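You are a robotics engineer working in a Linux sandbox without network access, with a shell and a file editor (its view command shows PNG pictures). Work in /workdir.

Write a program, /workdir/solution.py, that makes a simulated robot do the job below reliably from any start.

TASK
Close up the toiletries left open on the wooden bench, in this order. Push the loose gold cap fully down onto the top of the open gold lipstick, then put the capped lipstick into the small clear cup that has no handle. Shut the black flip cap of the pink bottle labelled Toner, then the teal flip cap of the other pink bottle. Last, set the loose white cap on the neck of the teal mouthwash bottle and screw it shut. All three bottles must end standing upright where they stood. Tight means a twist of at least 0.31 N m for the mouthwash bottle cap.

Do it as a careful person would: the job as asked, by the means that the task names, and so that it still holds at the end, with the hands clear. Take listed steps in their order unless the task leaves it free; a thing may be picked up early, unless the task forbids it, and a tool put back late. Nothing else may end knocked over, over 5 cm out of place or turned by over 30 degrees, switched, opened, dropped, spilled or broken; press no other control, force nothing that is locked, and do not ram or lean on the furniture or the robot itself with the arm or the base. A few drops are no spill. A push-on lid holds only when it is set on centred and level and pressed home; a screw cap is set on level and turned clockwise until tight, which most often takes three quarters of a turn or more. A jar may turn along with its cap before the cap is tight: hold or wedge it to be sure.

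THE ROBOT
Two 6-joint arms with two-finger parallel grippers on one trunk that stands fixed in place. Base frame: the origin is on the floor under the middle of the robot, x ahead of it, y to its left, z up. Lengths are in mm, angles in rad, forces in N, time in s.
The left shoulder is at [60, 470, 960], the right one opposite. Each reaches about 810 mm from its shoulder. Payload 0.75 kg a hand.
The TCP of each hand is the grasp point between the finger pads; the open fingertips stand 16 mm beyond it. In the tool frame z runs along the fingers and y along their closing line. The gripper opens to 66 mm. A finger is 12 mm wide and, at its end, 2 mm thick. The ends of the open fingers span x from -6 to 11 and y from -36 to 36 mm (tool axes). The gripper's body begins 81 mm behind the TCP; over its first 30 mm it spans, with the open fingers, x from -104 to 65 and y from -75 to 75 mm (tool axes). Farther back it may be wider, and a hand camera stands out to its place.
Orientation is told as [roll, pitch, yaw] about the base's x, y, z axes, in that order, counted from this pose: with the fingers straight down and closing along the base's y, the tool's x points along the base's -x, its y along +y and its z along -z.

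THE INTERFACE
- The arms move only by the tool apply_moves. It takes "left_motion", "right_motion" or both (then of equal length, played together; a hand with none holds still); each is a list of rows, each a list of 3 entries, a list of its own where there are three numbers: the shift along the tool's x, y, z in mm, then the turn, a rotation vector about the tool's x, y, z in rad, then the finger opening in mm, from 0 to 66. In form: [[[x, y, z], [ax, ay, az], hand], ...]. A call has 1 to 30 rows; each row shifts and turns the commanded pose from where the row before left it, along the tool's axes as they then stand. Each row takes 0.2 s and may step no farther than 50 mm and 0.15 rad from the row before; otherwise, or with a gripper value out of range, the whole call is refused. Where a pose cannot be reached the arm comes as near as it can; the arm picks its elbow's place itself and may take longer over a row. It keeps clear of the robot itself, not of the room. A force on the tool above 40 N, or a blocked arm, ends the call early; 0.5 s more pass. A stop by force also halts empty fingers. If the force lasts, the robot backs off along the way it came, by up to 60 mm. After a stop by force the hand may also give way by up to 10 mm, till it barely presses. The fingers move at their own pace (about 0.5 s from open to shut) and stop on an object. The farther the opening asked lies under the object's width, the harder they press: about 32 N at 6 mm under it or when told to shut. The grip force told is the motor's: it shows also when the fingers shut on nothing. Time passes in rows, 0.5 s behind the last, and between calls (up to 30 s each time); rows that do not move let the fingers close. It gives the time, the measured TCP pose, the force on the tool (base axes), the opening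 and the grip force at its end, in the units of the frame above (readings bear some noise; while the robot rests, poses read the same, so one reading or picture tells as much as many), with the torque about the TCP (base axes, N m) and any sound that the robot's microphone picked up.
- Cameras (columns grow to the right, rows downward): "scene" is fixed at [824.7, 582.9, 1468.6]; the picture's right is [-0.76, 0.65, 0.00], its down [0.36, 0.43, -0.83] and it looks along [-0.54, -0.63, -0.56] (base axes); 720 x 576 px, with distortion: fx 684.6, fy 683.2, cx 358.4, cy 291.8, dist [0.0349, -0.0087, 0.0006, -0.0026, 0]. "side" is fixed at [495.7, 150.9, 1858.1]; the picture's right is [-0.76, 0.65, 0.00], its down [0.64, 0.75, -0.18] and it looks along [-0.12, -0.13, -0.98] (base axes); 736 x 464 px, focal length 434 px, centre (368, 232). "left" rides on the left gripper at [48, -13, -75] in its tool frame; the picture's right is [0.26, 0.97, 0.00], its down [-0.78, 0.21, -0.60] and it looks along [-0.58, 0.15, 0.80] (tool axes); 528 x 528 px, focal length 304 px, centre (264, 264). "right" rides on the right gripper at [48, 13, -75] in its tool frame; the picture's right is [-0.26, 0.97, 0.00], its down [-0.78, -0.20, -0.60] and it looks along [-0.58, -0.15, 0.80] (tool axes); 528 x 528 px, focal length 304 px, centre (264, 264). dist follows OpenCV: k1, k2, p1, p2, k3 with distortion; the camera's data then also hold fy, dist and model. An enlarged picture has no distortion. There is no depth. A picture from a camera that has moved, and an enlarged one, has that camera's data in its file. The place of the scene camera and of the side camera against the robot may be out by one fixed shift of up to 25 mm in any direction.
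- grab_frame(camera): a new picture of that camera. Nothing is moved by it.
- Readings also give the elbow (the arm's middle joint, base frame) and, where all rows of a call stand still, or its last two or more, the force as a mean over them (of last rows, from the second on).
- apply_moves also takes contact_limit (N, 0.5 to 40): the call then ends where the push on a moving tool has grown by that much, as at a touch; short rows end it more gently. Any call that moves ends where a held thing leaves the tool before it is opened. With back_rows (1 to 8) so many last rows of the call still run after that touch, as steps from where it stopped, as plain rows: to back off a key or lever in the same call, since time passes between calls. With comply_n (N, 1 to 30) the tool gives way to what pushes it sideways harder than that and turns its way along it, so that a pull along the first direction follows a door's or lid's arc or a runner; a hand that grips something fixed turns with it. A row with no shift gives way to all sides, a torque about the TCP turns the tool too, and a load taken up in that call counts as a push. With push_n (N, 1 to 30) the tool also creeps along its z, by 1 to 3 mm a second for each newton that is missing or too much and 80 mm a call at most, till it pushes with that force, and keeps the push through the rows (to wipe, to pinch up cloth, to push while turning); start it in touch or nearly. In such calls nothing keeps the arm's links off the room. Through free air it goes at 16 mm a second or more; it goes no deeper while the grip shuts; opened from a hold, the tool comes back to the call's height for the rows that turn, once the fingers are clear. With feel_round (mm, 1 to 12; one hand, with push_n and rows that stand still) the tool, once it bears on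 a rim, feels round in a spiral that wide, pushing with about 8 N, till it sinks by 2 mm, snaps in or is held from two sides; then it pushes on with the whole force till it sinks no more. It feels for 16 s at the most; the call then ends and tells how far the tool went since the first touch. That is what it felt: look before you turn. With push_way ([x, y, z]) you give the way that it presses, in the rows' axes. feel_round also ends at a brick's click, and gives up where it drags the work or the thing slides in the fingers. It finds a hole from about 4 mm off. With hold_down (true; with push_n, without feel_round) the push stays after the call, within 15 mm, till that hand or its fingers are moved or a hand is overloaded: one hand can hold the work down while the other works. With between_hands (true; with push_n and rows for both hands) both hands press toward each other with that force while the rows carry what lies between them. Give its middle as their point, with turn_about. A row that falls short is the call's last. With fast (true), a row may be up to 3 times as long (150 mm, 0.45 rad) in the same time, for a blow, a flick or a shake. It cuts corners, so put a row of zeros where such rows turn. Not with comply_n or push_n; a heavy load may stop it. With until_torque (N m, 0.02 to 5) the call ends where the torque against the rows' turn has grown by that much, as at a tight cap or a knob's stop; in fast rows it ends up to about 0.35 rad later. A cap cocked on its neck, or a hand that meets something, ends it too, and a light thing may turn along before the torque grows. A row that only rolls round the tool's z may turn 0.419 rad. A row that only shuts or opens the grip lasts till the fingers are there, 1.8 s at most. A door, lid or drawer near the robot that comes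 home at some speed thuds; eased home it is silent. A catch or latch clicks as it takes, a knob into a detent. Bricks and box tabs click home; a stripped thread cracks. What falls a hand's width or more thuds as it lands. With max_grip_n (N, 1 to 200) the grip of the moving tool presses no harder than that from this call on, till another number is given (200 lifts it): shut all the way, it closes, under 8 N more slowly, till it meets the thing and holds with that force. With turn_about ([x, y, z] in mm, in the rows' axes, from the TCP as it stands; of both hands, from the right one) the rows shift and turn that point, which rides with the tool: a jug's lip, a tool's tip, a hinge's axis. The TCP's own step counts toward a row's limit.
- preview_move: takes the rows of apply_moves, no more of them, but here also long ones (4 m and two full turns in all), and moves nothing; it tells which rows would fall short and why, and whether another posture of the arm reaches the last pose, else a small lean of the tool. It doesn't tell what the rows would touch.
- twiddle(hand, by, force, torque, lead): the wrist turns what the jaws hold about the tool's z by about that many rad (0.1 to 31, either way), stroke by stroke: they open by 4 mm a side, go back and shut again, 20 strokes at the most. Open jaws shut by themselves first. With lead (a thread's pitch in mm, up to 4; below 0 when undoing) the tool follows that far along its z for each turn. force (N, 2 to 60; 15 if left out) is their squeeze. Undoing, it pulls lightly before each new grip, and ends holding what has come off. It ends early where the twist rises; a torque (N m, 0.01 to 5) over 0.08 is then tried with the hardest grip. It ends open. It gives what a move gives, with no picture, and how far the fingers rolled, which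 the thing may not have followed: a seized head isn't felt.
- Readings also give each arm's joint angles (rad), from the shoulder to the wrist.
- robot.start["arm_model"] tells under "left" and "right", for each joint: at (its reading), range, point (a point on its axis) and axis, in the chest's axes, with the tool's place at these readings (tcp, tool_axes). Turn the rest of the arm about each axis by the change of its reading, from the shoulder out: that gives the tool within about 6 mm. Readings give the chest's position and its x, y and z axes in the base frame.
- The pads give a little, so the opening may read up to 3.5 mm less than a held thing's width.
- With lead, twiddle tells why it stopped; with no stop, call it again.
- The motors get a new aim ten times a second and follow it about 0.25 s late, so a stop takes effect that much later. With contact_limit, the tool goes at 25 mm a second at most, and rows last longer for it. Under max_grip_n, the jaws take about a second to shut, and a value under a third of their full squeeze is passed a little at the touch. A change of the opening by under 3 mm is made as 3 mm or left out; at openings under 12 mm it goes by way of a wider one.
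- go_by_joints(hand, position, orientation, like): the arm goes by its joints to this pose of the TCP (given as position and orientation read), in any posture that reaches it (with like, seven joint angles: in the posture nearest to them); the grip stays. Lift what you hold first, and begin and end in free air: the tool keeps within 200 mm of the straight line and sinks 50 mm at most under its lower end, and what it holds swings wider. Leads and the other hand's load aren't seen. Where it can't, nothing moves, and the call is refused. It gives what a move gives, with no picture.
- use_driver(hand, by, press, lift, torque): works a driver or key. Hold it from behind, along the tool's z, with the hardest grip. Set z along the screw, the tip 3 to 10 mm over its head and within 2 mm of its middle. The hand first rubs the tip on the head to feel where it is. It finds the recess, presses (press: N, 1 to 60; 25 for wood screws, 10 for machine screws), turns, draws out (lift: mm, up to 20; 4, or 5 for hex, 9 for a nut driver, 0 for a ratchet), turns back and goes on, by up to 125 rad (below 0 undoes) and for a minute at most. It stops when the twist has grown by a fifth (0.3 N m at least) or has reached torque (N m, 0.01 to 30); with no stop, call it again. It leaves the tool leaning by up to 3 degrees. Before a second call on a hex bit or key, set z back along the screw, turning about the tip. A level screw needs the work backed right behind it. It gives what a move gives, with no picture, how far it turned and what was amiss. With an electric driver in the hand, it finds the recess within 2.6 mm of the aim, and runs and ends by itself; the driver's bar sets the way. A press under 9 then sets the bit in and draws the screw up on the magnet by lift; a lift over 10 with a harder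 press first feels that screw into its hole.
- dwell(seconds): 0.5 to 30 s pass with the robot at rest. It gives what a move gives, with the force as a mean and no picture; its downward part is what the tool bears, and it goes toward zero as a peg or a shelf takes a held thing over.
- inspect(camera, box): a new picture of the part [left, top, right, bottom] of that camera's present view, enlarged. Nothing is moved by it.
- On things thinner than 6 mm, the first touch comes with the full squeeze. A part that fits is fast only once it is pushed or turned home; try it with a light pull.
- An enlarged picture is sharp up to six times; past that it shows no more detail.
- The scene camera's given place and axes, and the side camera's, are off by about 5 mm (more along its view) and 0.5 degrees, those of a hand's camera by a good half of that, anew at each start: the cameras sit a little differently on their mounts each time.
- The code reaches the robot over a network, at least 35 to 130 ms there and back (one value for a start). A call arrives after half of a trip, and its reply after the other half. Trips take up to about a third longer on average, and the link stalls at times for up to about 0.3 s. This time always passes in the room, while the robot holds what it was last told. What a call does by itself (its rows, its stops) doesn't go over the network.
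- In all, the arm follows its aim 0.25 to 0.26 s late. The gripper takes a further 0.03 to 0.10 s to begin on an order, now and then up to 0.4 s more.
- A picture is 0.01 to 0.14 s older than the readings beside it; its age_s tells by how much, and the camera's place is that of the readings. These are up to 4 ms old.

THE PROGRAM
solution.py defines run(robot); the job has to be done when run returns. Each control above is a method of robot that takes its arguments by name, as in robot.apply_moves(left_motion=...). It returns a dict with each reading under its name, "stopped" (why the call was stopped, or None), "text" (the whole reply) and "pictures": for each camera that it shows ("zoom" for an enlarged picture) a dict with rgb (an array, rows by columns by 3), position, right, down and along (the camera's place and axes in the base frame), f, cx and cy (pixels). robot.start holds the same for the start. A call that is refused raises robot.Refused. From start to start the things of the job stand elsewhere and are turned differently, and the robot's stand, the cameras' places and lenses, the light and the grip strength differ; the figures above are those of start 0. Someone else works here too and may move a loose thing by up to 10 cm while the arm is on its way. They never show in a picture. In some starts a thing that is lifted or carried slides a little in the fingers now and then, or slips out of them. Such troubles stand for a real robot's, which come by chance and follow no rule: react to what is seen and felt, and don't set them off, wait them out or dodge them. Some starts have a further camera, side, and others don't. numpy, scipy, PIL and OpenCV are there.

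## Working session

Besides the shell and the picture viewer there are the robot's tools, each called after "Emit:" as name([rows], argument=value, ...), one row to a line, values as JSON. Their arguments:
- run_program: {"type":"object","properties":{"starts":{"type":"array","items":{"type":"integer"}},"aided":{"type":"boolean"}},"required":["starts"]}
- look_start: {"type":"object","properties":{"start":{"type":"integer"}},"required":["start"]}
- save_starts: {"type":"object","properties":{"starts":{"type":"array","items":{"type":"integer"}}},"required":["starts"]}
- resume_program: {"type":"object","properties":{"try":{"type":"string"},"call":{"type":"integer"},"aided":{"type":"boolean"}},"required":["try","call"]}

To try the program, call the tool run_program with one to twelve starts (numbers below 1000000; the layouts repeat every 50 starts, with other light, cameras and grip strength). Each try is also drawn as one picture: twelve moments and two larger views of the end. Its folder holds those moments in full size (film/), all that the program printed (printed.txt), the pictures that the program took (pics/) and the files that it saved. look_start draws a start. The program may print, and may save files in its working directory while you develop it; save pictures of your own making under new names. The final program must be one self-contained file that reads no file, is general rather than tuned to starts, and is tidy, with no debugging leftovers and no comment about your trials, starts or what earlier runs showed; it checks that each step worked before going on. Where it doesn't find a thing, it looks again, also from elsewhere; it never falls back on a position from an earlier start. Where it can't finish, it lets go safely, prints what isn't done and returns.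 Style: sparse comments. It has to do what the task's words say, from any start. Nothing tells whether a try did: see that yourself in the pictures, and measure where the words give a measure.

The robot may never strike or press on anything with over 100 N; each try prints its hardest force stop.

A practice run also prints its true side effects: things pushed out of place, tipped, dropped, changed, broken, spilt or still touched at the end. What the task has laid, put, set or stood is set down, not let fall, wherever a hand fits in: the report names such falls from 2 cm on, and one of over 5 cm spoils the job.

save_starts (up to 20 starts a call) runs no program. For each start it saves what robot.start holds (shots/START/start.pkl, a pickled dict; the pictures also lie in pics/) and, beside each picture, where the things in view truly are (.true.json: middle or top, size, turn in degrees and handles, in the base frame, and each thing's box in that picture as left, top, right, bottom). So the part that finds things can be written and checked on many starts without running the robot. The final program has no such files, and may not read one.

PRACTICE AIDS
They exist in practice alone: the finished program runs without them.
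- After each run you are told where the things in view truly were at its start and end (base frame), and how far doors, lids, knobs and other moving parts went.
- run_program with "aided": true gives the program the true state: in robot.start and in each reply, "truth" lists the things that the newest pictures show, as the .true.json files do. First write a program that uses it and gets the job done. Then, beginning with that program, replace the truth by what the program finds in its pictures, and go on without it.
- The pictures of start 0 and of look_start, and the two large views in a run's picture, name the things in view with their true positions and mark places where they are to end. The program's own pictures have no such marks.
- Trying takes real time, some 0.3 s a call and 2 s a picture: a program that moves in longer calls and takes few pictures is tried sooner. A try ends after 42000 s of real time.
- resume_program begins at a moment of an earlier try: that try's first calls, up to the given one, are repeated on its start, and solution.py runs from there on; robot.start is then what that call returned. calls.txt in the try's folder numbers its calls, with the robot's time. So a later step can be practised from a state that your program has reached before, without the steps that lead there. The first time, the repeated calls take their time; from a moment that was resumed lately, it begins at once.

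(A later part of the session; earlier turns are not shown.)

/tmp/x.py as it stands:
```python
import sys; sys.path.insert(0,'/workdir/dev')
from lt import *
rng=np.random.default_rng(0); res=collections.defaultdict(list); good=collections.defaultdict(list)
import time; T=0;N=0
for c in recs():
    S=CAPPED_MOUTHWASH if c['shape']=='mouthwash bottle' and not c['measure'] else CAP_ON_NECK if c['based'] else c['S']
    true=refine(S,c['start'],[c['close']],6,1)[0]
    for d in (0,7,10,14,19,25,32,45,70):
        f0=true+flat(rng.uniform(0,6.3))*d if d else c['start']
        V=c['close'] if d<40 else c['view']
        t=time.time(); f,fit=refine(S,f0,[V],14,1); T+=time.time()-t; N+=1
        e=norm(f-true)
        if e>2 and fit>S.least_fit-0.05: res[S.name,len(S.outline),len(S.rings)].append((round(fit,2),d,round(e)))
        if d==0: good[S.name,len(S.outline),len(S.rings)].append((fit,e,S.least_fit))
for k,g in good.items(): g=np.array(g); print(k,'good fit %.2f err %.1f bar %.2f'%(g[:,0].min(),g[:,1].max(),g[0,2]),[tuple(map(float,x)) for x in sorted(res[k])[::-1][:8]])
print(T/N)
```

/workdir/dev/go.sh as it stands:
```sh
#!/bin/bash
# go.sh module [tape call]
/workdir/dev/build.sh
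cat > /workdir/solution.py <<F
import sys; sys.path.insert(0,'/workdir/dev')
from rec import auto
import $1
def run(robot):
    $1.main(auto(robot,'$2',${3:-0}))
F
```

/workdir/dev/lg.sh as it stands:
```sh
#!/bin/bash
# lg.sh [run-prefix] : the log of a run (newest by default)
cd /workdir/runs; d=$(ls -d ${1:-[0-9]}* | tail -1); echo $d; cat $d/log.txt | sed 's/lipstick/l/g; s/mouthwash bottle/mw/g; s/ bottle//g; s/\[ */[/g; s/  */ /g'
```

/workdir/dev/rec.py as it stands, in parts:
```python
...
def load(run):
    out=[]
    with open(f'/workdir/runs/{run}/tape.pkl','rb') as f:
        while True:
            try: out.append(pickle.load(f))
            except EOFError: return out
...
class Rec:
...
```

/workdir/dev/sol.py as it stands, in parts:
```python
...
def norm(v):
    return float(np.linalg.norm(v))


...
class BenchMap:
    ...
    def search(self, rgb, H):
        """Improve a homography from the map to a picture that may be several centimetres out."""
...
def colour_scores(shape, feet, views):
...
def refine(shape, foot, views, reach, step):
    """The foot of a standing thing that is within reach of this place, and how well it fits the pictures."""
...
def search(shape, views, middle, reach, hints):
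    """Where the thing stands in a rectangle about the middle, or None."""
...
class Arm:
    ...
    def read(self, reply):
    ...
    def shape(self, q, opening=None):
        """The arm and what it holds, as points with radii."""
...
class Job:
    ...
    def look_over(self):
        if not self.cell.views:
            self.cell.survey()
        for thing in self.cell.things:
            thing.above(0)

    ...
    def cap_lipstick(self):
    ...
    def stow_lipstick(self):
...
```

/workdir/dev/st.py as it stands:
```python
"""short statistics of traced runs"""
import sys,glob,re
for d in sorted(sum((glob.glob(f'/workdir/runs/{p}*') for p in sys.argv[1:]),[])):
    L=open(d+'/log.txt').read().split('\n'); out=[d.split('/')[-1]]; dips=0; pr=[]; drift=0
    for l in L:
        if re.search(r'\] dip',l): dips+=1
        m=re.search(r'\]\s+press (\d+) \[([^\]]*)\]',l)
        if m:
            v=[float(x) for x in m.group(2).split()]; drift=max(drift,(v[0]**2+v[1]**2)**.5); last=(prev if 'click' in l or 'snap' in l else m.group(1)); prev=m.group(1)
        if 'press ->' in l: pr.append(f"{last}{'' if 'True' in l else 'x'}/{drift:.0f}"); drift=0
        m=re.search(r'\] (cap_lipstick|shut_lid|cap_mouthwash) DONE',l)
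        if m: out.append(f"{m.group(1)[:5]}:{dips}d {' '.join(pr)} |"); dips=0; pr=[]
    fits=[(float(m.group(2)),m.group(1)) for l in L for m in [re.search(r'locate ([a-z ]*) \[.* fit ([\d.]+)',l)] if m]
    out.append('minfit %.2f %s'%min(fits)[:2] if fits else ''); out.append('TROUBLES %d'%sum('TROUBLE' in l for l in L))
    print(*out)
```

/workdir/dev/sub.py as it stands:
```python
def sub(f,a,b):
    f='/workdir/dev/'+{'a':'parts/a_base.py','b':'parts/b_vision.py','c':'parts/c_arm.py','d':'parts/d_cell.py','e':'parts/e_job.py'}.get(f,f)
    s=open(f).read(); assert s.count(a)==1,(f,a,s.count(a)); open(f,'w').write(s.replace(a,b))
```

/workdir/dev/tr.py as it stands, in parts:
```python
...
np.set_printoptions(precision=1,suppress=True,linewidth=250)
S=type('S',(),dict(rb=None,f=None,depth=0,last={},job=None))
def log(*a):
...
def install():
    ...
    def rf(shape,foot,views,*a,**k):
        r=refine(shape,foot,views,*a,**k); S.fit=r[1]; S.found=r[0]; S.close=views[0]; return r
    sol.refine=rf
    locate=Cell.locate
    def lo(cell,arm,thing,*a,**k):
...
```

```bash
cd /workdir/dev; cat > /tmp/ed.py <<'E'
import sys; sys.path.insert(0,'/workdir/dev')
from sub import sub
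sub('b',"[0] - np.linalg.norm(shifts, axis=1) / 200\n","[0]\n")
sub('d',"        foot, fit = refine(shape, foot, [close], 14, 1)\n","        foot, fit = max((refine(shape, foot, [close], reach, 1) for reach in (2, 6, 16)),\n                        key=lambda found: found[1] - norm(found[0] - foot) / 150)\n")
E
python3 /tmp/ed.py; ./go.sh tr
sed -i 's/f,fit=refine(S,f0,\[V\],14,1)/f,fit=max((refine(S,f0,[V],r,1) for r in (2,6,16)),key=lambda x:x[1]-norm(x[0]-f0)\/150)/' /tmp/x.py; python3 /tmp/x.py
python3 - <<'E'
import re
s=open('/workdir/dev/tr.py').read()
s=s.replace("r=refine(shape,foot,views,*a,**k); S.fit=r[1]; S.found=r[0]; S.close=views[0]; return r","r=refine(shape,foot,views,*a,**k)\n        if S.close is None or r[1]>S.fit: S.fit=r[1]; S.found=r[0]\n        S.close=views[0]; return r")
s=s.replace("last={},job=None","last={},job=None,close=None,fit=0")
open('/workdir/dev/tr.py','w').write(s)
E
```

```text
('lipstick cap', 3, 2) good fit 0.83 err 0.0 bar 0.60 []
('lipstick', 7, 6) good fit 0.71 err 0.0 bar 0.60 []
('rinsing cup', 3, 3) good fit 0.57 err 0.0 bar 0.42 [(0.5, 25.0, 2.0), (0.48, 19.0, 2.0), (0.44, 25.0, 2.0), (0.42, 25.0, 4.0), (0.42, 19.0, 3.0), (0.39, 25.0, 3.0), (0.39, 19.0, 3.0)]
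('toner bottle', 4, 3) good fit 0.72 err 0.0 bar 0.52 [(0.57, 25.0, 3.0), (0.47, 25.0, 3.0)]
('toner bottle', 5, 3) good fit 0.56 err 0.0 bar 0.48 [(0.59, 25.0, 3.0), (0.48, 32.0, 32.0), (0.44, 45.0, 30.0)]
('cleanser bottle', 4, 4) good fit 0.66 err 0.0 bar 0.52 [(0.66, 19.0, 2.0)]
('cleanser bottle', 5, 3) good fit 0.90 err 0.0 bar 0.48 [(0.64, 25.0, 4.0), (0.53, 25.0, 8.0), (0.48, 32.0, 13.0), (0.46, 25.0, 6.0)]
('mouthwash bottle cap', 2, 2) good fit 0.87 err 0.0 bar 0.60 [(0.56, 25.0, 32.0)]
('mouthwash bottle', 6, 4) good fit 0.77 err 0.0 bar 0.60 [(0.65, 25.0, 3.0), (0.64, 25.0, 2.0), (0.63, 10.0, 2.0), (0.6, 19.0, 3.0)]
('mouthwash bottle cap', 2, 3) good fit 0.81 err 0.1 bar 0.60 [(0.58, 45.0, 25.0), (0.57, 25.0, 29.0), (0.55, 32.0, 29.0)]
('mouthwash bottle', 8, 4) good fit 0.45 err 0.7 bar 0.40 [(0.53, 19.0, 3.0), (0.45, 70.0, 64.0), (0.45, 19.0, 2.0), (0.4, 45.0, 63.0), (0.4, 19.0, 3.0), (0.37, 25.0, 8.0), (0.36, 25.0, 13.0), (0.36, 25.0, 5.0)]
0.06890745020817289
```

```bash
cd /workdir/dev; cat > /tmp/ed.py <<'E'
import sys; sys.path.insert(0,'/workdir/dev')
from sub import sub
sub('d',"        if fit < shape.least_fit * thing.strictness:\n","        if fit * min(0.6 + 10 * colour_scores(shape, foot[None], [view])[0], 1) < shape.least_fit * thing.strictness:\n")
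E
python3 /tmp/ed.py; ./go.sh tr; python3 -c "import tr"
```

```text
(no output)
```

Emit:
run_program(starts=[26,27,28,29,30,31,32,33,34,35,36,37], aided=true)

```text
start 26: the program did not end by itself; ended at 113 s after 52 calls; force stops 0; side effects: none; picture: runs/027_start26/film.png
truly, at the start (base frame, mm): lipstick middle [341.0, -5.0, 884.0], turned -45.0 degrees; rinsing cup middle [514.0, 276.0, 898.0], turned -151.0 degrees; toner bottle lid middle [563.0, -70.0, 1009.0], turned to 100.0 degrees (shut 0.0, open 150.0); cleanser bottle lid middle [496.0, -300.0, 1016.0], turned to 100.0 degrees (shut 0.0, open 150.0); mouthwash bottle middle [482.0, -208.0, 934.0], turned -168.0 degrees; mouthwash bottle cap middle [380.0, -290.0, 858.0], turned 90.0 degrees; cleanser bottle middle [520.0, -300.0, 924.0], turned 90.0 degrees; toner bottle middle [540.0, -70.0, 921.0], turned -90.0 degrees; bangle middle [620.0, 410.0, 853.0], turned 90.0 degrees; press-on nail stand middle [630.0, 550.0, 861.0], turned -90.0 degrees; bangle middle [620.0, 335.0, 853.0], turned 90.0 degrees; press-on nail stand middle [630.0, 680.0, 861.0], turned -90.0 degrees; nail buffer middle [610.0, -210.0, 861.0], turned 82.0 degrees; finger ring middle [695.0, 375.0, 852.0], turned 90.0 degrees; lipstick cap middle [420.0, 120.0, 873.0], turned 90.0 degrees; gel brush middle [700.0, 590.0, 856.0], turned 94.0 degrees
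truly, at the end (base frame, mm): lipstick middle [341.0, -5.0, 884.0], turned -45.0 degrees; rinsing cup middle [514.0, 276.0, 898.0], turned -151.0 degrees; toner bottle lid middle [563.0, -70.0, 1009.0], turned to 100.0 degrees (shut 0.0, open 150.0); cleanser bottle lid middle [496.0, -300.0, 1016.0], turned to 100.0 degrees (shut 0.0, open 150.0); mouthwash bottle middle [482.0, -208.0, 934.0], turned -168.0 degrees; lipstick cap middle [420.0, 120.0, 873.0], turned 90.0 degrees; bath thermometer power button middle [585.0, 72.0, 865.0], slid to -0.0 (shut 0.0, open 2.0); bath thermometer middle [585.0, -10.0, 857.0], turned -90.0 degrees; toner bottle middle [540.0, -70.0, 921.0], turned -90.0 degrees; wax pot middle [640.0, 205.0, 890.0], turned -180.0 degrees; bangle middle [620.0, 335.0, 853.0], turned 90.0 degrees; wax heater dial middle [759.0, 170.0, 886.0], turned to 0.0 degrees (shut 0.0, open 140.0); mouthwash bottle cap middle [380.0, -290.0, 858.0], turned 90.0 degrees; cleanser bottle middle [520.0, -300.0, 924.0], turned 90.0 degrees; bangle middle [620.0, 410.0, 853.0], turned 90.0 degrees; finger ring middle [695.0, 375.0, 852.0], turned 90.0 degrees
truly, parts that move: toner bottle lid turns from 0 (shut) to 150 (open) degrees: 100 at the start, 100 to 100 on the way, 100 at the end; cleanser bottle lid turns from 0 (shut) to 150 (open) degrees: 100 at the start, 100 to 100 on the way, 100 at the end; bath thermometer power button slides from 0 (shut) to 2 (open) mm: -0 at the start, -0 to -0 on the way, -0 at the end; wax heater dial turns from 0 (shut) to 140 (open) degrees: 0 at the start, 0 to 0 on the way, 0 at the end; ultrasonic cleaner start button slides from 0 (shut) to 2 (open) mm: -0 at the start, -0 to -0 on the way, -0 at the end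; steriliser box start button slides from 0 (shut) to 2 (open) mm: -0 at the start, -0 to -0 on the way, -0 at the end; label printer print button slides from 0 (shut) to 2 (open) mm: -0 at the start, -0 to -0 on the way, -0 at the end; steriliser box lid turns from 0 (shut) to 105 (open) degrees: -0 at the start, -0 to -0 on the way, -0 at the end

start 27: the program ran to its end; ended at 535 s after 268 calls; force stops 0; side effects: none; picture: runs/027_start27/film.png
truly, at the start (base frame, mm): lipstick middle [484.0, 101.0, 884.0], turned -35.0 degrees; rinsing cup middle [488.0, 342.0, 898.0], turned 40.0 degrees; toner bottle lid middle [563.0, -20.0, 1009.0], turned to 100.0 degrees (shut 0.0, open 150.0); cleanser bottle lid middle [496.0, -250.0, 1016.0], turned to 100.0 degrees (shut 0.0, open 150.0); mouthwash bottle middle [322.0, -160.0, 934.0], turned -92.0 degrees; mouthwash bottle cap middle [380.0, -240.0, 858.0], turned 90.0 degrees; cleanser bottle middle [520.0, -250.0, 924.0], turned 90.0 degrees; lipstick cap middle [420.0, 170.0, 873.0], turned 90.0 degrees; toner bottle middle [540.0, -20.0, 921.0], turned -90.0 degrees; nail buffer middle [610.0, -160.0, 861.0], turned 82.0 degrees; bath thermometer power button middle [585.0, 122.0, 865.0], slid to -0.0 (shut 0.0, open 2.0); bath thermometer middle [585.0, 40.0, 857.0], turned -90.0 degrees; blusher brush middle [600.0, -390.0, 863.0], turned 95.0 degrees
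truly, at the end (base frame, mm): lipstick middle [496.0, 341.0, 889.0], turned -10.0 degrees; rinsing cup middle [488.0, 342.0, 898.0], turned 40.0 degrees; toner bottle lid middle [539.0, -20.0, 995.0], turned to -0.0 degrees (shut 0.0, open 150.0); cleanser bottle lid middle [520.0, -250.0, 1002.0], turned to -0.0 degrees (shut 0.0, open 150.0); mouthwash bottle middle [322.0, -160.0, 934.0], turned -92.0 degrees; mouthwash bottle cap middle [322.0, -160.0, 1014.0], turned 157.0 degrees; lipstick cap middle [496.0, 341.0, 906.0], turned 113.0 degrees; cleanser bottle middle [520.0, -250.0, 925.0], turned 90.0 degrees; blusher brush middle [600.0, -390.0, 863.0], turned 95.0 degrees; bangle middle [620.0, 460.0, 853.0], turned 90.0 degrees; rechargeable battery middle [600.0, -627.0, 857.0], turned 90.0 degrees; bangle middle [620.0, 385.0, 853.0], turned 90.0 degrees
truly, parts that move: toner bottle lid turns from 0 (shut) to 150 (open) degrees: 100 at the start, -0 to 100 on the way, -0 at the end; cleanser bottle lid turns from 0 (shut) to 150 (open) degrees: 100 at the start, -0 to 100 on the way, -0 at the end; bath thermometer power button slides from 0 (shut) to 2 (open) mm: -0 at the start, -0 to -0 on the way, -0 at the end; wax heater dial turns from 0 (shut) to 140 (open) degrees: 0 at the start, 0 to 0 on the way, 0 at the end; label printer print button slides from 0 (shut) to 2 (open) mm: -0 at the start, -0 to -0 on the way, -0 at the end; steriliser box start button slides from 0 (shut) to 2 (open) mm: -0 at the start, -0 to -0 on the way, -0 at the end; brush washer power button slides from 0 (shut) to 2 (open) mm: -0 at the start, -0 to -0 on the way, -0 at the end; steriliser box lid turns from 0 (shut) to 105 (open) degrees: -0 at the start, -0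 to -0 on the way, -0 at the end
All done.

start 28: the program ran to its end; ended at 543 s after 270 calls; force stops 0; side effects: none; picture: runs/027_start28/film.png
truly, at the start (base frame, mm): lipstick middle [519.0, 65.0, 884.0], turned 18.0 degrees; rinsing cup middle [547.0, 321.0, 898.0], turned 135.0 degrees; toner bottle lid middle [613.0, 30.0, 1009.0], turned to 100.0 degrees (shut 0.0, open 150.0); cleanser bottle lid middle [546.0, -200.0, 1016.0], turned to 100.0 degrees (shut 0.0, open 150.0); mouthwash bottle middle [422.0, -70.0, 934.0], turned 15.0 degrees; mouthwash bottle cap middle [430.0, -190.0, 858.0], turned 90.0 degrees; cleanser bottle middle [570.0, -200.0, 924.0], turned 90.0 degrees; lipstick cap middle [470.0, 220.0, 873.0], turned 90.0 degrees; toner bottle middle [590.0, 30.0, 921.0], turned -90.0 degrees
truly, at the end (base frame, mm): lipstick middle [561.0, 318.0, 889.0], turned 42.0 degrees; rinsing cup middle [547.0, 321.0, 898.0], turned 135.0 degrees; toner bottle lid middle [589.0, 30.0, 995.0], turned to -0.0 degrees (shut 0.0, open 150.0); cleanser bottle lid middle [571.0, -200.0, 1002.0], turned to -0.0 degrees (shut 0.0, open 150.0); mouthwash bottle middle [418.0, -72.0, 934.0], turned 16.0 degrees; lipstick cap middle [561.0, 318.0, 906.0], turned 105.0 degrees; mouthwash bottle cap middle [418.0, -72.0, 1014.0], turned -156.0 degrees; cleanser bottle middle [570.0, -200.0, 925.0], turned 90.0 degrees
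truly, parts that move: toner bottle lid turns from 0 (shut) to 150 (open) degrees: 100 at the start, -0 to 100 on the way, -0 at the end; cleanser bottle lid turns from 0 (shut) to 150 (open) degrees: 100 at the start, -0 to 100 on the way, -0 at the end; bath thermometer power button slides from 0 (shut) to 2 (open) mm: -0 at the start, -0 to -0 on the way, -0 at the end; wax heater dial turns from 0 (shut) to 140 (open) degrees: 0 at the start, 0 to 0 on the way, 0 at the end; label printer print button slides from 0 (shut) to 2 (open) mm: -0 at the start, -0 to -0 on the way, -0 at the end; steriliser box start button slides from 0 (shut) to 2 (open) mm: -0 at the start, -0 to -0 on the way, -0 at the end; brush washer power button slides from 0 (shut) to 2 (open) mm: -0 at the start, -0 to -0 on the way, -0 at the end; ultrasonic cleaner start button slides from 0 (shut) to 2 (open) mm: -0 at the start, -0 to -0 on the way, -0 at the end
All done.

start 29: the program ran to its end; ended at 561 s after 260 calls; force stops 0; side effects: none; picture: runs/027_start29/film.png
truly, at the start (base frame, mm): lipstick middle [382.0, 56.0, 884.0], turned -62.0 degrees; rinsing cup middle [446.0, 353.0, 898.0], turned 17.0 degrees; toner bottle lid middle [563.0, -20.0, 1009.0], turned to 100.0 degrees (shut 0.0, open 150.0); cleanser bottle lid middle [496.0, -250.0, 1016.0], turned to 100.0 degrees (shut 0.0, open 150.0); mouthwash bottle middle [342.0, -119.0, 934.0], turned 131.0 degrees; mouthwash bottle cap middle [380.0, -240.0, 858.0], turned 90.0 degrees; cleanser bottle middle [520.0, -250.0, 924.0], turned 90.0 degrees; bangle middle [620.0, 460.0, 853.0], turned 90.0 degrees; bangle middle [620.0, 385.0, 853.0], turned 90.0 degrees; toner bottle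 middle [540.0, -20.0, 921.0], turned -90.0 degrees; press-on nail stand middle [630.0, 600.0, 861.0], turned -90.0 degrees; lipstick cap middle [420.0, 170.0, 873.0], turned 90.0 degrees; finger ring middle [695.0, 425.0, 852.0], turned 90.0 degrees; nail buffer middle [610.0, -160.0, 861.0], turned 82.0 degrees; wax pot middle [640.0, 255.0, 890.0], turned -180.0 degrees; press-on nail stand middle [630.0, 730.0, 861.0], turned -90.0 degrees
truly, at the end (base frame, mm): lipstick middle [447.0, 351.0, 889.0], turned -28.0 degrees; rinsing cup middle [446.0, 353.0, 898.0], turned 17.0 degrees; toner bottle lid middle [539.0, -20.0, 995.0], turned to -0.0 degrees (shut 0.0, open 150.0); cleanser bottle lid middle [520.0, -250.0, 1002.0], turned to -0.0 degrees (shut 0.0, open 150.0); mouthwash bottle middle [343.0, -121.0, 934.0], turned 131.0 degrees; lipstick cap middle [447.0, 351.0, 906.0], turned 111.0 degrees; mouthwash bottle cap middle [343.0, -121.0, 1014.0], turned -140.0 degrees; cleanser bottle middle [520.0, -250.0, 925.0], turned 90.0 degrees; blusher brush middle [600.0, -390.0, 863.0], turned 95.0 degrees; bangle middle [620.0, 460.0, 853.0], turned 90.0 degrees; bangle middle [620.0, 385.0, 853.0], turned 90.0 degrees; rechargeable battery middle [600.0, -627.0, 857.0], turned 90.0 degrees
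truly, parts that move: toner bottle lid turns from 0 (shut) to 150 (open) degrees: 100 at the start, -0 to 100 on the way, -0 at the end; cleanser bottle lid turns from 0 (shut) to 150 (open) degrees: 100 at the start, -0 to 100 on the way, -0 at the end; bath thermometer power button slides from 0 (shut) to 2 (open) mm: -0 at the start, -0 to -0 on the way, -0 at the end; wax heater dial turns from 0 (shut) to 140 (open) degrees: 0 at the start, 0 to 0 on the way, 0 at the end; label printer print button slides from 0 (shut) to 2 (open) mm: -0 at the start, -0 to -0 on the way, -0 at the end; steriliser box start button slides from 0 (shut) to 2 (open) mm: -0 at the start, -0 to -0 on the way, -0 at the end; brush washer power button slides from 0 (shut) to 2 (open) mm: -0 at the start, -0 to -0 on the way, -0 at the end; steriliser box lid turns from 0 (shut) to 105 (open) degrees: -0 at the start, -0 to -0 on the way, -0 at the end
All done.

start 30: the program ran to its end; ended at 649 s after 306 calls; force stops 0; side effects: none; picture: runs/027_start30/film.png
truly, at the start (base frame, mm): lipstick middle [442.0, 71.0, 884.0], turned 81.0 degrees; rinsing cup middle [480.0, 191.0, 898.0], turned -82.0 degrees; toner bottle lid middle [563.0, -70.0, 1009.0], turned to 100.0 degrees (shut 0.0, open 150.0); cleanser bottle lid middle [496.0, -300.0, 1016.0], turned to 100.0 degrees (shut 0.0, open 150.0); mouthwash bottle middle [446.0, -163.0, 934.0], turned -95.0 degrees; mouthwash bottle cap middle [380.0, -290.0, 858.0], turned 90.0 degrees; cleanser bottle middle [520.0, -300.0, 924.0], turned 90.0 degrees; toner bottle middle [540.0, -70.0, 921.0], turned -90.0 degrees; nail buffer middle [610.0, -210.0, 861.0], turned 82.0 degrees; bangle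 middle [620.0, 410.0, 853.0], turned 90.0 degrees
truly, at the end (base frame, mm): lipstick middle [487.0, 189.0, 889.0], turned 91.0 degrees; rinsing cup middle [480.0, 192.0, 898.0], turned -83.0 degrees; toner bottle lid middle [539.0, -70.0, 995.0], turned to -0.0 degrees (shut 0.0, open 150.0); cleanser bottle lid middle [520.0, -300.0, 1002.0], turned to -0.0 degrees (shut 0.0, open 150.0); mouthwash bottle middle [441.0, -168.0, 934.0], turned -95.0 degrees; cleanser bottle middle [520.0, -300.0, 925.0], turned 90.0 degrees; mouthwash bottle cap middle [441.0, -168.0, 1014.0], turned -158.0 degrees; lipstick cap middle [487.0, 189.0, 906.0], turned -28.0 degrees; blusher brush middle [600.0, -440.0, 863.0], turned 95.0 degrees; bangle middle [620.0, 410.0, 853.0], turned 90.0 degrees; press-on nail stand middle [630.0, 550.0, 861.0], turned -90.0 degrees
truly, parts that move: toner bottle lid turns from 0 (shut) to 150 (open) degrees: 100 at the start, -0 to 100 on the way, -0 at the end; cleanser bottle lid turns from 0 (shut) to 150 (open) degrees: 100 at the start, -0 to 100 on the way, -0 at the end; bath thermometer power button slides from 0 (shut) to 2 (open) mm: -0 at the start, -0 to -0 on the way, -0 at the end; wax heater dial turns from 0 (shut) to 140 (open) degrees: 0 at the start, 0 to 0 on the way, 0 at the end; ultrasonic cleaner start button slides from 0 (shut) to 2 (open) mm: -0 at the start, -0 to -0 on the way, -0 at the end; steriliser box start button slides from 0 (shut) to 2 (open) mm: -0 at the start, -0 to -0 on the way, -0 at the end; label printer print button slides from 0 (shut) to 2 (open) mm: -0 at the start, -0 to -0 on the way, -0 at the end; steriliser box lid turns from 0 (shut) to 105 (open) degrees: -0 at the start, -0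 to -0 on the way, -0 at the end
All done.

start 31: the simulator could not run this start; take another

start 32: the program ran to its end; ended at 748 s after 359 calls; force stops 0; side effects: none; picture: runs/027_start32/film.png
truly, at the start (base frame, mm): lipstick middle [440.0, -17.0, 884.0], turned -87.0 degrees; rinsing cup middle [521.0, 378.0, 898.0], turned -25.0 degrees; toner bottle lid middle [563.0, 30.0, 1009.0], turned to 100.0 degrees (shut 0.0, open 150.0); cleanser bottle lid middle [496.0, -200.0, 1016.0], turned to 100.0 degrees (shut 0.0, open 150.0); mouthwash bottle middle [514.0, -65.0, 934.0], turned -44.0 degrees; lipstick cap middle [420.0, 220.0, 873.0], turned 90.0 degrees; mouthwash bottle cap middle [380.0, -190.0, 858.0], turned 90.0 degrees; toner bottle middle [540.0, 30.0, 921.0], turned -90.0 degrees; cleanser bottle middle [520.0, -200.0, 924.0], turned 90.0 degrees; bath thermometer power button middle [585.0, 172.0, 865.0], slid to -0.0 (shut 0.0, open 2.0); bath thermometer middle [585.0, 90.0, 857.0], turned -90.0 degrees
truly, at the end (base frame, mm): lipstick middle [537.0, 377.0, 889.0], turned -48.0 degrees; rinsing cup middle [521.0, 378.0, 898.0], turned -26.0 degrees; toner bottle lid middle [539.0, 30.0, 995.0], turned to -0.0 degrees (shut 0.0, open 150.0); cleanser bottle lid middle [520.0, -200.0, 1002.0], turned to -0.0 degrees (shut 0.0, open 150.0); mouthwash bottle middle [515.0, -65.0, 934.0], turned -44.0 degrees; lipstick cap middle [537.0, 377.0, 906.0], turned 115.0 degrees; cleanser bottle middle [520.0, -200.0, 925.0], turned 90.0 degrees; rechargeable battery middle [600.0, -577.0, 857.0], turned 90.0 degrees; rechargeable battery middle [600.0, -603.0, 857.0], turned 90.0 degrees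; bangle middle [620.0, 510.0, 853.0], turned 90.0 degrees; bangle middle [620.0, 435.0, 853.0], turned 90.0 degrees; blusher brush middle [600.0, -340.0, 863.0], turned 95.0 degrees; rechargeable battery middle [600.0, -629.0, 857.0], turned 90.0 degrees; rechargeable battery middle [600.0, -655.0, 857.0], turned 90.0 degrees
truly, parts that move: toner bottle lid turns from 0 (shut) to 150 (open) degrees: 100 at the start, -0 to 100 on the way, -0 at the end; cleanser bottle lid turns from 0 (shut) to 150 (open) degrees: 100 at the start, -0 to 100 on the way, -0 at the end; bath thermometer power button slides from 0 (shut) to 2 (open) mm: -0 at the start, -0 to -0 on the way, -0 at the end; wax heater dial turns from 0 (shut) to 140 (open) degrees: 0 at the start, 0 to 0 on the way, 0 at the end; label printer print button slides from 0 (shut) to 2 (open) mm: -0 at the start, -0 to -0 on the way, -0 at the end; steriliser box start button slides from 0 (shut) to 2 (open) mm: -0 at the start, -0 to -0 on the way, -0 at the end; brush washer power button slides from 0 (shut) to 2 (open) mm: -0 at the start, -0 to -0 on the way, -0 at the end; steriliser box lid turns from 0 (shut) to 105 (open) degrees: -0 at the start, -0 to -0 on the way, -0 at the end
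All done.

start 33: the simulator could not run this start; take another

start 34: the program ran to its end; ended at 762 s after 357 calls; force stops 0; side effects: none; picture: runs/027_start34/film.png
truly, at the start (base frame, mm): lipstick middle [376.0, 152.0, 884.0], turned 55.0 degrees; rinsing cup middle [450.0, 308.0, 898.0], turned -45.0 degrees; toner bottle lid middle [563.0, 30.0, 1009.0], turned to 100.0 degrees (shut 0.0, open 150.0); cleanser bottle lid middle [496.0, -200.0, 1016.0], turned to 100.0 degrees (shut 0.0, open 150.0); mouthwash bottle middle [346.0, -29.0, 934.0], turned 19.0 degrees; mouthwash bottle cap middle [380.0, -190.0, 858.0], turned 90.0 degrees; lipstick cap middle [420.0, 220.0, 873.0], turned 90.0 degrees; cleanser bottle middle [520.0, -200.0, 924.0], turned 90.0 degrees; toner bottle middle [540.0, 30.0, 921.0], turned -90.0 degrees; bath thermometer power button middle [585.0, 172.0, 865.0], slid to -0.0 (shut 0.0, open 2.0); bath thermometer middle [585.0, 90.0, 857.0], turned -90.0 degrees; nail buffer middle [610.0, -110.0, 861.0], turned 82.0 degrees
truly, at the end (base frame, mm): lipstick middle [451.0, 307.0, 889.0], turned 78.0 degrees; rinsing cup middle [450.0, 308.0, 898.0], turned -45.0 degrees; toner bottle lid middle [539.0, 30.0, 995.0], turned to -0.0 degrees (shut 0.0, open 150.0); cleanser bottle lid middle [521.0, -200.0, 1002.0], turned to -0.0 degrees (shut 0.0, open 150.0); mouthwash bottle middle [345.0, -34.0, 934.0], turned 15.0 degrees; lipstick cap middle [451.0, 307.0, 906.0], turned 148.0 degrees; cleanser bottle middle [520.0, -200.0, 924.0], turned 90.0 degrees; rechargeable battery middle [600.0, -577.0, 857.0], turned 90.0 degrees; bangle middle [620.0, 435.0, 853.0], turned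 90.0 degrees; bangle middle [620.0, 510.0, 853.0], turned 90.0 degrees; rechargeable battery middle [600.0, -603.0, 857.0], turned 90.0 degrees; blusher brush middle [600.0, -340.0, 863.0], turned 95.0 degrees; rechargeable battery middle [600.0, -629.0, 857.0], turned 90.0 degrees
truly, parts that move: toner bottle lid turns from 0 (shut) to 150 (open) degrees: 100 at the start, -0 to 100 on the way, -0 at the end; cleanser bottle lid turns from 0 (shut) to 150 (open) degrees: 100 at the start, -0 to 100 on the way, -0 at the end; bath thermometer power button slides from 0 (shut) to 2 (open) mm: -0 at the start, -0 to -0 on the way, -0 at the end; wax heater dial turns from 0 (shut) to 140 (open) degrees: 0 at the start, 0 to 0 on the way, 0 at the end; label printer print button slides from 0 (shut) to 2 (open) mm: -0 at the start, -0 to -0 on the way, -0 at the end; steriliser box start button slides from 0 (shut) to 2 (open) mm: -0 at the start, -0 to -0 on the way, -0 at the end; brush washer power button slides from 0 (shut) to 2 (open) mm: -0 at the start, -0 to -0 on the way, -0 at the end; steriliser box lid turns from 0 (shut) to 105 (open) degrees: -0 at the start, -0 to -0 on the way, -0 at the end
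All done.

start 35: the program ran to its end; ended at 643 s after 238 calls; force stops 0; side effects: toner tipped; toner was pushed out of place; picture: runs/027_start35/film.png
truly, at the start (base frame, mm): lipstick middle [480.0, 19.0, 884.0], turned -108.0 degrees; rinsing cup middle [544.0, 253.0, 898.0], turned -89.0 degrees; toner bottle lid middle [613.0, 30.0, 1009.0], turned to 100.0 degrees (shut 0.0, open 150.0); cleanser bottle lid middle [546.0, -200.0, 1016.0], turned to 100.0 degrees (shut 0.0, open 150.0); mouthwash bottle middle [478.0, -105.0, 934.0], turned 70.0 degrees; mouthwash bottle cap middle [430.0, -190.0, 858.0], turned 90.0 degrees; lipstick cap middle [470.0, 220.0, 873.0], turned 90.0 degrees; cleanser bottle middle [570.0, -200.0, 924.0], turned 90.0 degrees; toner bottle middle [590.0, 30.0, 921.0], turned -90.0 degrees
truly, at the end (base frame, mm): lipstick middle [560.0, 249.0, 889.0], turned -86.0 degrees; rinsing cup middle [544.0, 253.0, 898.0], turned -89.0 degrees; toner bottle lid middle [574.0, -121.0, 867.0], turned to 149.9 degrees (shut 0.0, open 150.0); cleanser bottle lid middle [546.0, -200.0, 1016.0], turned to 100.0 degrees (shut 0.0, open 150.0); mouthwash bottle middle [476.0, -116.0, 934.0], turned 49.0 degrees; lipstick cap middle [560.0, 249.0, 906.0], turned 84.0 degrees; mouthwash bottle cap middle [430.0, -190.0, 858.0], turned 90.0 degrees; cleanser bottle middle [570.0, -200.0, 924.0], turned 90.0 degrees
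truly, parts that move: toner bottle lid turns from 0 (shut) to 150 (open) degrees: 100 at the start, 95 to 149.9 on the way, 149.9 at the end; cleanser bottle lid turns from 0 (shut) to 150 (open) degrees: 100 at the start, 100 to 100 on the way, 100 at the end; bath thermometer power button slides from 0 (shut) to 2 (open) mm: -0 at the start, -0 to -0 on the way, -0 at the end; wax heater dial turns from 0 (shut) to 140 (open) degrees: 0 at the start, 0 to 0 on the way, 0 at the end; label printer print button slides from 0 (shut) to 2 (open) mm: -0 at the start, -0 to -0 on the way, -0 at the end; steriliser box start button slides from 0 (shut) to 2 (open) mm: -0 at the start, -0 to -0 on the way, -0 at the end; brush washer power button slides from 0 (shut) to 2 (open) mm: -0 at the start, -0 to -0 on the way, -0 at the end; ultrasonic cleaner start button slides from 0 (shut) to 2 (open) mm: -0 at the start, -0 to -0 on the way, -0 at the end
shut the toner: the toner bottle does not show where it was
shut the toner: there is no room to shut the toner bottle
shut the toner: there is no room to shut the toner bottle
shut the toner: there is no room to shut the toner bottle
Not done: shut the toner; shut the other pink bottle; set the cap on the mouthwash; screw the mouthwash shut

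start 36: the program ran to its end; ended at 604 s after 236 calls; force stops 0; side effects: toner tipped; toner was pushed out of place; picture: runs/027_start36/film.png
truly, at the start (base frame, mm): lipstick middle [343.0, 176.0, 884.0], turned 55.0 degrees; rinsing cup middle [385.0, 330.0, 898.0], turned 24.0 degrees; toner bottle lid middle [563.0, -20.0, 1009.0], turned to 100.0 degrees (shut 0.0, open 150.0); cleanser bottle lid middle [496.0, -250.0, 1016.0], turned to 100.0 degrees (shut 0.0, open 150.0); mouthwash bottle middle [429.0, -104.0, 934.0], turned 86.0 degrees; lipstick cap middle [420.0, 170.0, 873.0], turned 90.0 degrees; mouthwash bottle cap middle [380.0, -240.0, 858.0], turned 90.0 degrees; cleanser bottle middle [520.0, -250.0, 924.0], turned 90.0 degrees; toner bottle middle [540.0, -20.0, 921.0], turned -90.0 degrees; bath thermometer power button middle [585.0, 122.0, 865.0], slid to -0.0 (shut 0.0, open 2.0); bath thermometer middle [585.0, 40.0, 857.0], turned -90.0 degrees; nail buffer middle [610.0, -160.0, 861.0], turned 82.0 degrees
truly, at the end (base frame, mm): lipstick middle [384.0, 330.0, 889.0], turned 78.0 degrees; rinsing cup middle [385.0, 330.0, 898.0], turned 24.0 degrees; toner bottle lid middle [456.0, 131.0, 871.0], turned to 7.8 degrees (shut 0.0, open 150.0); cleanser bottle lid middle [496.0, -250.0, 1016.0], turned to 100.0 degrees (shut 0.0, open 150.0); mouthwash bottle middle [429.0, -104.0, 934.0], turned 86.0 degrees; lipstick cap middle [384.0, 330.0, 906.0], turned 106.0 degrees; mouthwash bottle cap middle [380.0, -240.0, 858.0], turned 90.0 degrees; cleanser bottle middle [520.0, -250.0, 924.0], turned 90.0 degrees; blusher brush middle [600.0, -390.0, 863.0], turned 95.0 degrees; bangle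 middle [620.0, 460.0, 853.0], turned 90.0 degrees; bangle middle [620.0, 385.0, 853.0], turned 90.0 degrees
truly, parts that move: toner bottle lid turns from 0 (shut) to 150 (open) degrees: 100 at the start, 7.8 to 100 on the way, 7.8 at the end; cleanser bottle lid turns from 0 (shut) to 150 (open) degrees: 100 at the start, 100 to 100 on the way, 100 at the end; bath thermometer power button slides from 0 (shut) to 2 (open) mm: -0 at the start, -0 to -0 on the way, -0 at the end; wax heater dial turns from 0 (shut) to 140 (open) degrees: 0 at the start, 0 to 0 on the way, 0 at the end; label printer print button slides from 0 (shut) to 2 (open) mm: -0 at the start, -0 to -0 on the way, -0 at the end; steriliser box start button slides from 0 (shut) to 2 (open) mm: -0 at the start, -0 to -0 on the way, -0 at the end; brush washer power button slides from 0 (shut) to 2 (open) mm: -0 at the start, -0 to -0 on the way, -0 at the end; steriliser box lid turns from 0 (shut) to 105 (open) degrees: -0 at the start, -0 to -0 on the way, -0 at the end
shut the toner: the toner bottle does not show where it was
shut the toner: there is no room to shut the toner bottle
shut the toner: there is no room to shut the toner bottle
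shut the toner: there is no room to shut the toner bottle
Not done: shut the toner; shut the other pink bottle; set the cap on the mouthwash; screw the mouthwash shut

start 37: the simulator could not run this start; take another
```

```bash
cd /workdir/dev; python3 st.py 027 2>&1 | cut -c1-170; for r in 35 36; do ./lg.sh 027_start$r | grep -A16 "stow_l DONE" | cut -c1-220; done; ./lg.sh 027_start26 | tail -3 | cut -c1-200; cat ../runs/027_start26/printed.txt; free -m; dmesg 2>/dev/null | tail -5
```

```text
027_start26  TROUBLES 0
027_start27 cap_l:1d 11/1 | shut_:1d 11/4 | shut_:1d 11/2 | cap_m:1d 4x/0 | minfit 0.56 mouthwash bottle TROUBLES 0
027_start28 cap_l:1d 7/2 | shut_:1d 13/3 | shut_:1d 7/2 | cap_m:1d 4x/0 | minfit 0.53 mouthwash bottle TROUBLES 0
027_start29 cap_l:1d 7/1 | shut_:1d 5/2 | shut_:1d 15/1 | cap_m:1d 4x/0 | minfit 0.54 mouthwash bottle TROUBLES 0
027_start30 cap_l:1d 13/1 | shut_:1d 7/2 | shut_:1d 15/1 | cap_m:3d 4x/3 | minfit 0.54 mouthwash bottle TROUBLES 0
027_start31 minfit 0.95 lipstick cap TROUBLES 0
027_start32 cap_l:1d 3/1 | shut_:1d 9/4 | shut_:1d 15/2 | cap_m:2d 4x/0 | minfit 0.47 mouthwash bottle TROUBLES 0
027_start33 minfit 0.74 lipstick TROUBLES 0
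027_start34 cap_l:1d 11/1 | shut_:1d 7/3 | shut_:1d 5/2 | cap_m:2d 4x/0 | minfit 0.61 mouthwash bottle TROUBLES 0
027_start35 cap_l:1d 7/2 | minfit 0.55 rinsing cup TROUBLES 8
027_start36 cap_l:1d 7/1 | minfit 0.66 rinsing cup TROUBLES 8
027_start37 minfit 0.86 lipstick cap TROUBLES 0
[99 247] stow_l DONE ========== 
[100 253] travel l to [310. 470.1 290. ] miss [-1. 0.2 2.5] ang 0.6 
[100 253] plan_swipe left [5.5 -6.9 -4.7] 
[102 260] travel l to [590.4 31.7 156.5] miss [-1.8 0.8 -2. ] ang 0.4 
[104 260] locate toner [589.6 31.9] moved [-0.9 0.3] err [-0.4 1.9 0.9] fit 0.74 seen True 
[105 265] glide l to [634.5 33.5 194. ] miss [-1.3 0. -4.7] ang 0.6 
[106 268] settle l to [634.4 36.3 194. ] miss [-0.7 0.4 -1.4] ang 0.3 
[107 271] settle l to [634.4 36.3 164. ] miss [-0.1 -0.9 -2. ] ang 0.4 
[108 274] glide l to [614.5 35.6 164. ] miss [0.2 0.4 -4.1] ang 0.1 T: toner b lid [605 29 1011] a96.8; toner b [587 29 922] t3
[109 276] glide l to [599.5 35.1 164. ] miss [0.5 -0. -2.5] ang 0.2 T: toner b lid [590 27 1013] a95.4; toner b [580 29 923] t8
[110 278] glide l to [592.5 34.9 162. ] miss [0.3 -0.6 0.1] ang 0.3 T: toner b lid [583 25 1013] a95.3; toner b [577 28 923] t10
[111 280] glide l to [587.5 34.7 159. ] miss [0.1 -1.1 -0.9] ang 0.2 T: toner b lid [578 23 1014] a95.3; toner b [575 27 923] t12
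[112 282] rise 20 op 59.8 T: toner b lid [583 25 1013] a95.0; toner b [577 28 923] t10
[114 288] glide l to [590.4 31.7 156.5] miss [1.4 -1.5 0.3] ang 0.2 T: toner b lid [574 -121 867] a149.9; mw b [476 -116 934]; toner b [570 -37 871] t90
[116 288] locate TROUBLE the toner does not show where it was 
[116 288] shut_lid TROUBLE the toner does not show where it was 
[118 293] release op 26.9 
[97 212] stow_l DONE ========== 
[98 217] travel l to [310.1 469.7 290. ] miss [0.2 -0.7 -1.9] ang 0.4 T: bangle [620 385 853]
[98 217] plan_swipe left [4.8 -7.4 -4.7] 
[100 224] travel l to [548.5 -25.1 157.5] miss [-0.6 -0.9 -2.4] ang 0.5 
[102 224] locate toner [548.2 -24.3] moved [-0.3 0.8] err [8.2 -4.3 2.3] fit 0.74 seen True 
[103 229] glide l to [593.2 -24.3 194. ] miss [-0.4 0.1 -4.6] ang 0.6 
[104 231] settle l to [593.2 -21.3 194. ] miss [-0.4 -0.4 -0.1] ang 0.3 
[105 234] settle l to [593.2 -21.3 164. ] miss [0.8 1.4 -1.5] ang 0.2 
[106 237] glide l to [573.2 -21.3 164. ] miss [0.3 0.4 -5.1] ang 0.4 T: toner b lid [557 -21 1010] a90.8
[107 240] glide l to [558.2 -21.3 164. ] miss [0.4 0.4 -3.6] ang 0.4 T: toner b lid [542 -21 1013] a89.5; toner b [532 -21 922] t6
[108 242] glide l to [551.2 -21.3 162. ] miss [0.5 0.7 -1.3] ang 0.3 T: toner b lid [535 -21 1013] a89.5; toner b [529 -21 923] t9
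[109 244] glide l to [546.2 -21.3 159. ] miss [-0.6 -1.2 -1.4] ang 0.3 T: toner b lid [529 -25 1014] a89.4; toner b [526 -22 923] t11
[110 246] rise 20 op 59.7 T: toner b lid [535 -24 1013] a89.0; toner b [529 -22 923] t9
[112 251] glide l to [548.5 -25.1 157.4] miss [0.9 1.2 2.1] ang 0.3 T: toner b lid [456 131 871] a7.8; toner b [403 76 871] t90
[114 251] locate TROUBLE the toner does not show where it was 
[114 251] shut_lid TROUBLE the toner does not show where it was 
[116 256] release op 27.0 
027_start26
[48 76] survey bench 850.3 n 14 l cap [6.5 0.9] ; l [6.6 0.5] ; rinsing cup [6.8 1. ] ; toner [6.6 0.5] [0. 100.]; cleanser [6.6 0.6] [180. 100.]; mw [6.5 0.5] ; mw cap [6.5 0.5] 
[50 112] travel l to [426.5 120.9 106. ] miss [1.7 -0.2 0. ] ang 0.2 
               total        used        free      shared  buff/cache   available
Mem:            3984         374        3238          13         598        3610
Swap:              0           0           0
```

```bash
cd /workdir/dev; cat > sw.py <<'E'
"""lid angle and bottle tilt along each swipe"""
import sys,glob,re
for d in sorted(sum((glob.glob(f'/workdir/runs/{p}*') for p in sys.argv[1:]),[])):
    L=open(d+'/log.txt').read().split('\n')
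    for i,l in enumerate(L):
        if 'plan_swipe' in l and 'TROUBLE' not in l:
            out=[d[-7:].replace('start',''),l.split('plan_swipe')[1].strip().replace('  ',' ')[:24].ljust(24)]
            for k in L[i+5:i+11]:
                a=re.search(r'lid \[[^\]]*\]( t\d+)? a([-\d.]+)',k); t=re.search(r'(toner|cleanser) b \[[^\]]*\] t(\d+)',k); z=re.search(r'miss \[([^\]]*)\]',k)
                out.append((f"{float(z.group(1).split()[2]):+.0f}" if z else '  ')+' '+(f"{float(a.group(2)):3.0f}" if a else '  .')+(f"t{t.group(2)}" if t else '').ljust(3)+'|')
            f=[re.search(r'press (\d+)',k).group(1) for k in L[i:i+32] if re.search(r'\]\s+press \d',k)]
            print(*out,f[-2:-1])
E
python3 sw.py 023 024 027
```

```text
10 left [ 4.4 -6. -6.7]     -0   .   | -3  80   | +0  51   | -0  31   | +0  21   |      .   | ['11']
10 right [ 2.4 1.4 -9.6]    +0   .   | -0  83   | +1  48   | -1  33   | -2  22   |      .   | ['11']
_9 right [ 3.6 8.1 -4.7]    -9   .   | +0  81   | -0  48   | -1  28   | -0  20   |      .   | ['5']
_9 right [ 3.3 1.1 -9.4]    +2   .   | +3  76   | +1  49   | -1  32   | +2  29   |      .   | ['3']
11 right [ 3.2 7.3 -6.1]    -1   .   | -4  89   | -2  49   | -1  30   | -1  19   |     17   | ['5']
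11 right [ 3.2 7.3 -6.1]    -2   .   | -3   .   | -3   .   | -1   .   | +0   .   |      .   | ['15']
11 right [ 1.8 0.9 -9.8]    -0   .   | -1  80   | -0  44   | +0  34   | +1  21   |      .   | ['20']
12 right [ 4.3 6.1 -6.7]    +2   .   | -3  84   | -1  50   | -1  32   | -0  21   |      .   | ['5']
12 right [ 1.8 0.9 -9.8]    +1   .   | -0  78   | +1  46   | +1  32   | +0  22   |      .   | ['7']
13 left [ 4.6 -7. -5.4]     -2   .   | +1  78   | -0  47   | +0  32   | +1  20   |      .   | ['3']
13 right [ 2.5 1.2 -9.6]    +1   .   | -0  78   | -0  47   | -0  35   | -1  24   |      .   | ['7']
14 right [ 4.9 6.8 -5.4]    -2   .   | -3  81   | -2  46   | -0  32   | -2  17   |      .   | ['7']
14 right [ 3.3 1.1 -9.4]    +1   .   | +1  76   | +1  50   | +1  37   | +2  28   |      .   | ['7']
15 right [ 4.8 7.4 -4.7]    -0   .   | +0  78   | -1  47   | -2  31   | -2  17   |     15   | ['7']
15 right [ 3.2 1.4 -9.4]    +0   .   | +1  68   | +2  51   | +1  36   | +1  27   |      .   | ['13']
16 left [ 5. -7.7 -4. ]     -1   .   | -0  72   | +0  44   | -1  28   | +0  19   |      .   | ['5']
16 right [ 3.8 2. -9. ]     +2   .   | -1  80   | -1  51   | -3  37   | +1  31   |      .   | ['9']
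17 right [ 4.4 6. -6.7]     -2   .   | -3  83   | -0  50   | +1  34   | +0  22   |     19   | ['5']
17 right [ 1.8 0.8 -9.8]    +1   .   | -0  80   | -0  47   | +2  36   | -2  23   |      .   | ['9']
18 left [ 3.8 -6.4 -6.7]    +0   .   | +1  83   | -0  48   | -3  28   | +2  23   |      .   | ['11']
18 right [ 3.  1.8 -9.4]    -1   .   | -0  81   | +1  51   | +1  36   | +1  27   |      .   | ['15']
27 right [ 4.7 6.4 -6.1]    +0   .   | -2  80   | -2  44   | -1  29   | -1  17   |      .   | ['11']
27 right [ 1.8 0.8 -9.8]    +0   .   | +0  81   | +3  48   | +0  33   | -0  23   |      .   | ['11']
28 left [ 4.8 -7.4 -4.7]    +0   .   | -1  80   | -0  46   | +0  30   | -0  18   |      .   | ['13']
28 right [ 3.1 1.6 -9.4]    -2   .   | +1  77   | +2  49   | -1  33   | +0  24   |      .   | ['7']
29 right [ 4.6 6.5 -6.1]    -2   .   | -1  82   | -2  48   | -1  32   | -1  21   |      .   | ['5']
29 right [ 1.8 0.9 -9.8]    -1   .   | -0  76   | -0  45   | +0  33   | -1  22   |      .   | ['15']
30 right [ 3.4 5.3 -7.8]    -3   .   | -2  85   | +1  52   | -2  27   | -1  21   |     19   | ['7']
30 right [ 1.1 0.4 -9.9]    +0   .   | +2  81   | +1  43   | -1  29   | -1  20   |      .   | ['15']
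32 left [ 3.7 -6.4 -6.7]    +1   .   | -2  86   | -2  46   | -2  29   | -2  17   |      .   | ['9']
32 right [ 2.4 1.4 -9.6]    -0   .   | -1  76   | +2  48   | +1  33   | +1  24   |      .   | ['15']
34 left [ 4.4 -6. -6.7]     -2   .   | -1  76   | -2  47   | -0  32   | -2  18   |     16   | ['7']
34 right [ 2.4 1.4 -9.6]    -0   .   | -1  82   | -2  46   | -1  33   | -1  22   |      .   | ['5']
35 left [ 5.5 -6.9 -4.7]    -2   .   | -4  97t3 | -2  95t8 | +0  95t10| -1  95t12|     95t10| []
36 left [ 4.8 -7.4 -4.7]    -2   .   | -5  91   | -4  90t6 | -1  90t9 | -1  89t11|     89t9 | []
```

```bash
cd /workdir/dev; cat > /tmp/x.py <<'E'
import sys,resource,time; sys.path.insert(0,'/workdir/dev')
from rec import *
import sol
rb=Rec(None,'027_start29'); print('tape',resource.getrusage(0).ru_maxrss/1e3)
j=sol.Job(rb); t=time.process_time()
try:
    j.look_over(); print('survey',resource.getrusage(0).ru_maxrss/1e3,time.process_time()-t)
    j.cap_lipstick(); print('cap',resource.getrusage(0).ru_maxrss/1e3,time.process_time()-t)
    j.stow_lipstick(); print('stow',resource.getrusage(0).ru_maxrss/1e3,time.process_time()-t)
except EndOfTape: pass
E
python3 /tmp/x.py
```

```text
tape 121.684
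survey 443.404 51.221244889000005
cap 446.092 58.417505457000004
stow 447.756 63.163965023
```

```bash
cd /workdir/dev; cat pt.py; sed -n 100,112p ../runs/027_start35/calls.txt; cp sol.py sol_027.py; python3 - <<'E'
import sys; sys.path.insert(0,'/workdir/dev')
from rec import *
T=load('027_start35')
for t in T[104][2].get('truth',[])+T[103][2].get('truth',[]):
    if 'toner' in t['name']: print(t)
E
R=../runs/027_start35; ls $R/film $R/pics | head -30
```

```text
"""press test: new press after the resume point, stop after the second lid"""
import tr,sol,textwrap,sys
from sol import *
def main(rb):
    ns=dict(vars(sol)); exec(textwrap.dedent(open('/tmp/press_new.txt').read()),ns); new,old=ns['press'],Arm.press
    Arm.press=lambda arm,*a:(new if rb.n>=rb.upto else old)(arm,*a)
    def stop(j): raise SystemExit
    Job.cap_mouthwash=stop
    try: tr.main(rb)
    except SystemExit: pass
100 252.6 s apply_moves
101 255.2 s apply_moves
102 260.2 s apply_moves
103 260.5 s grab_frame
104 262.0 s inspect
105 265.2 s apply_moves
106 267.7 s apply_moves
107 271.0 s apply_moves
108 273.6 s apply_moves
109 276.3 s apply_moves
110 278.3 s apply_moves
111 280.4 s apply_moves
112 282.4 s apply_moves
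{'name': 'toner bottle lid', 'centre': [613.0, 30.0, 1009.0], 'handles': [[617.0, 30.0, 1026.0]], 'moves': 'turns', 'axis': [0.0, 1.0, 0.0], 'pivot': [607.0, 30.0, 992.0], 'now': 100.0, 'shut_open': [0.0, 150.0]}
{'name': 'toner bottle', 'centre': [590.0, 30.0, 921.0], 'size': [42.0, 42.0, 142.0], 'yaw': -90.0, 'tilt': 0, 'foot_top_z': [850.0, 992.0]}
{'name': 'toner bottle lid', 'centre': [613.0, 30.0, 1009.0], 'handles': [[617.0, 30.0, 1026.0]], 'moves': 'turns', 'axis': [0.0, 1.0, 0.0], 'pivot': [607.0, 30.0, 992.0], 'now': 100.0, 'shut_open': [0.0, 150.0]}
{'name': 'toner bottle', 'centre': [590.0, 30.0, 921.0], 'size': [42.0, 42.0, 142.0], 'yaw': -90.0, 'tilt': 0, 'foot_top_z': [850.0, 992.0]}
../runs/027_start35/film:
00_0s.png
01_20s.png
02_47s.png
03_75s.png
04_152s.png
05_190s.png
06_227s.png
07_282s.png
08_342s.png
09_443s.png
10_534s.png
11_643s.png

../runs/027_start35/pics:
000_left.json
000_left.png
000_right.json
000_right.png
000_scene.json
000_scene.png
000_side.json
000_side.png
009_scene.json
009_scene.png
010_zoom.json
010_zoom.png
011_zoom.json
011_zoom.png
012_zoom.json
```

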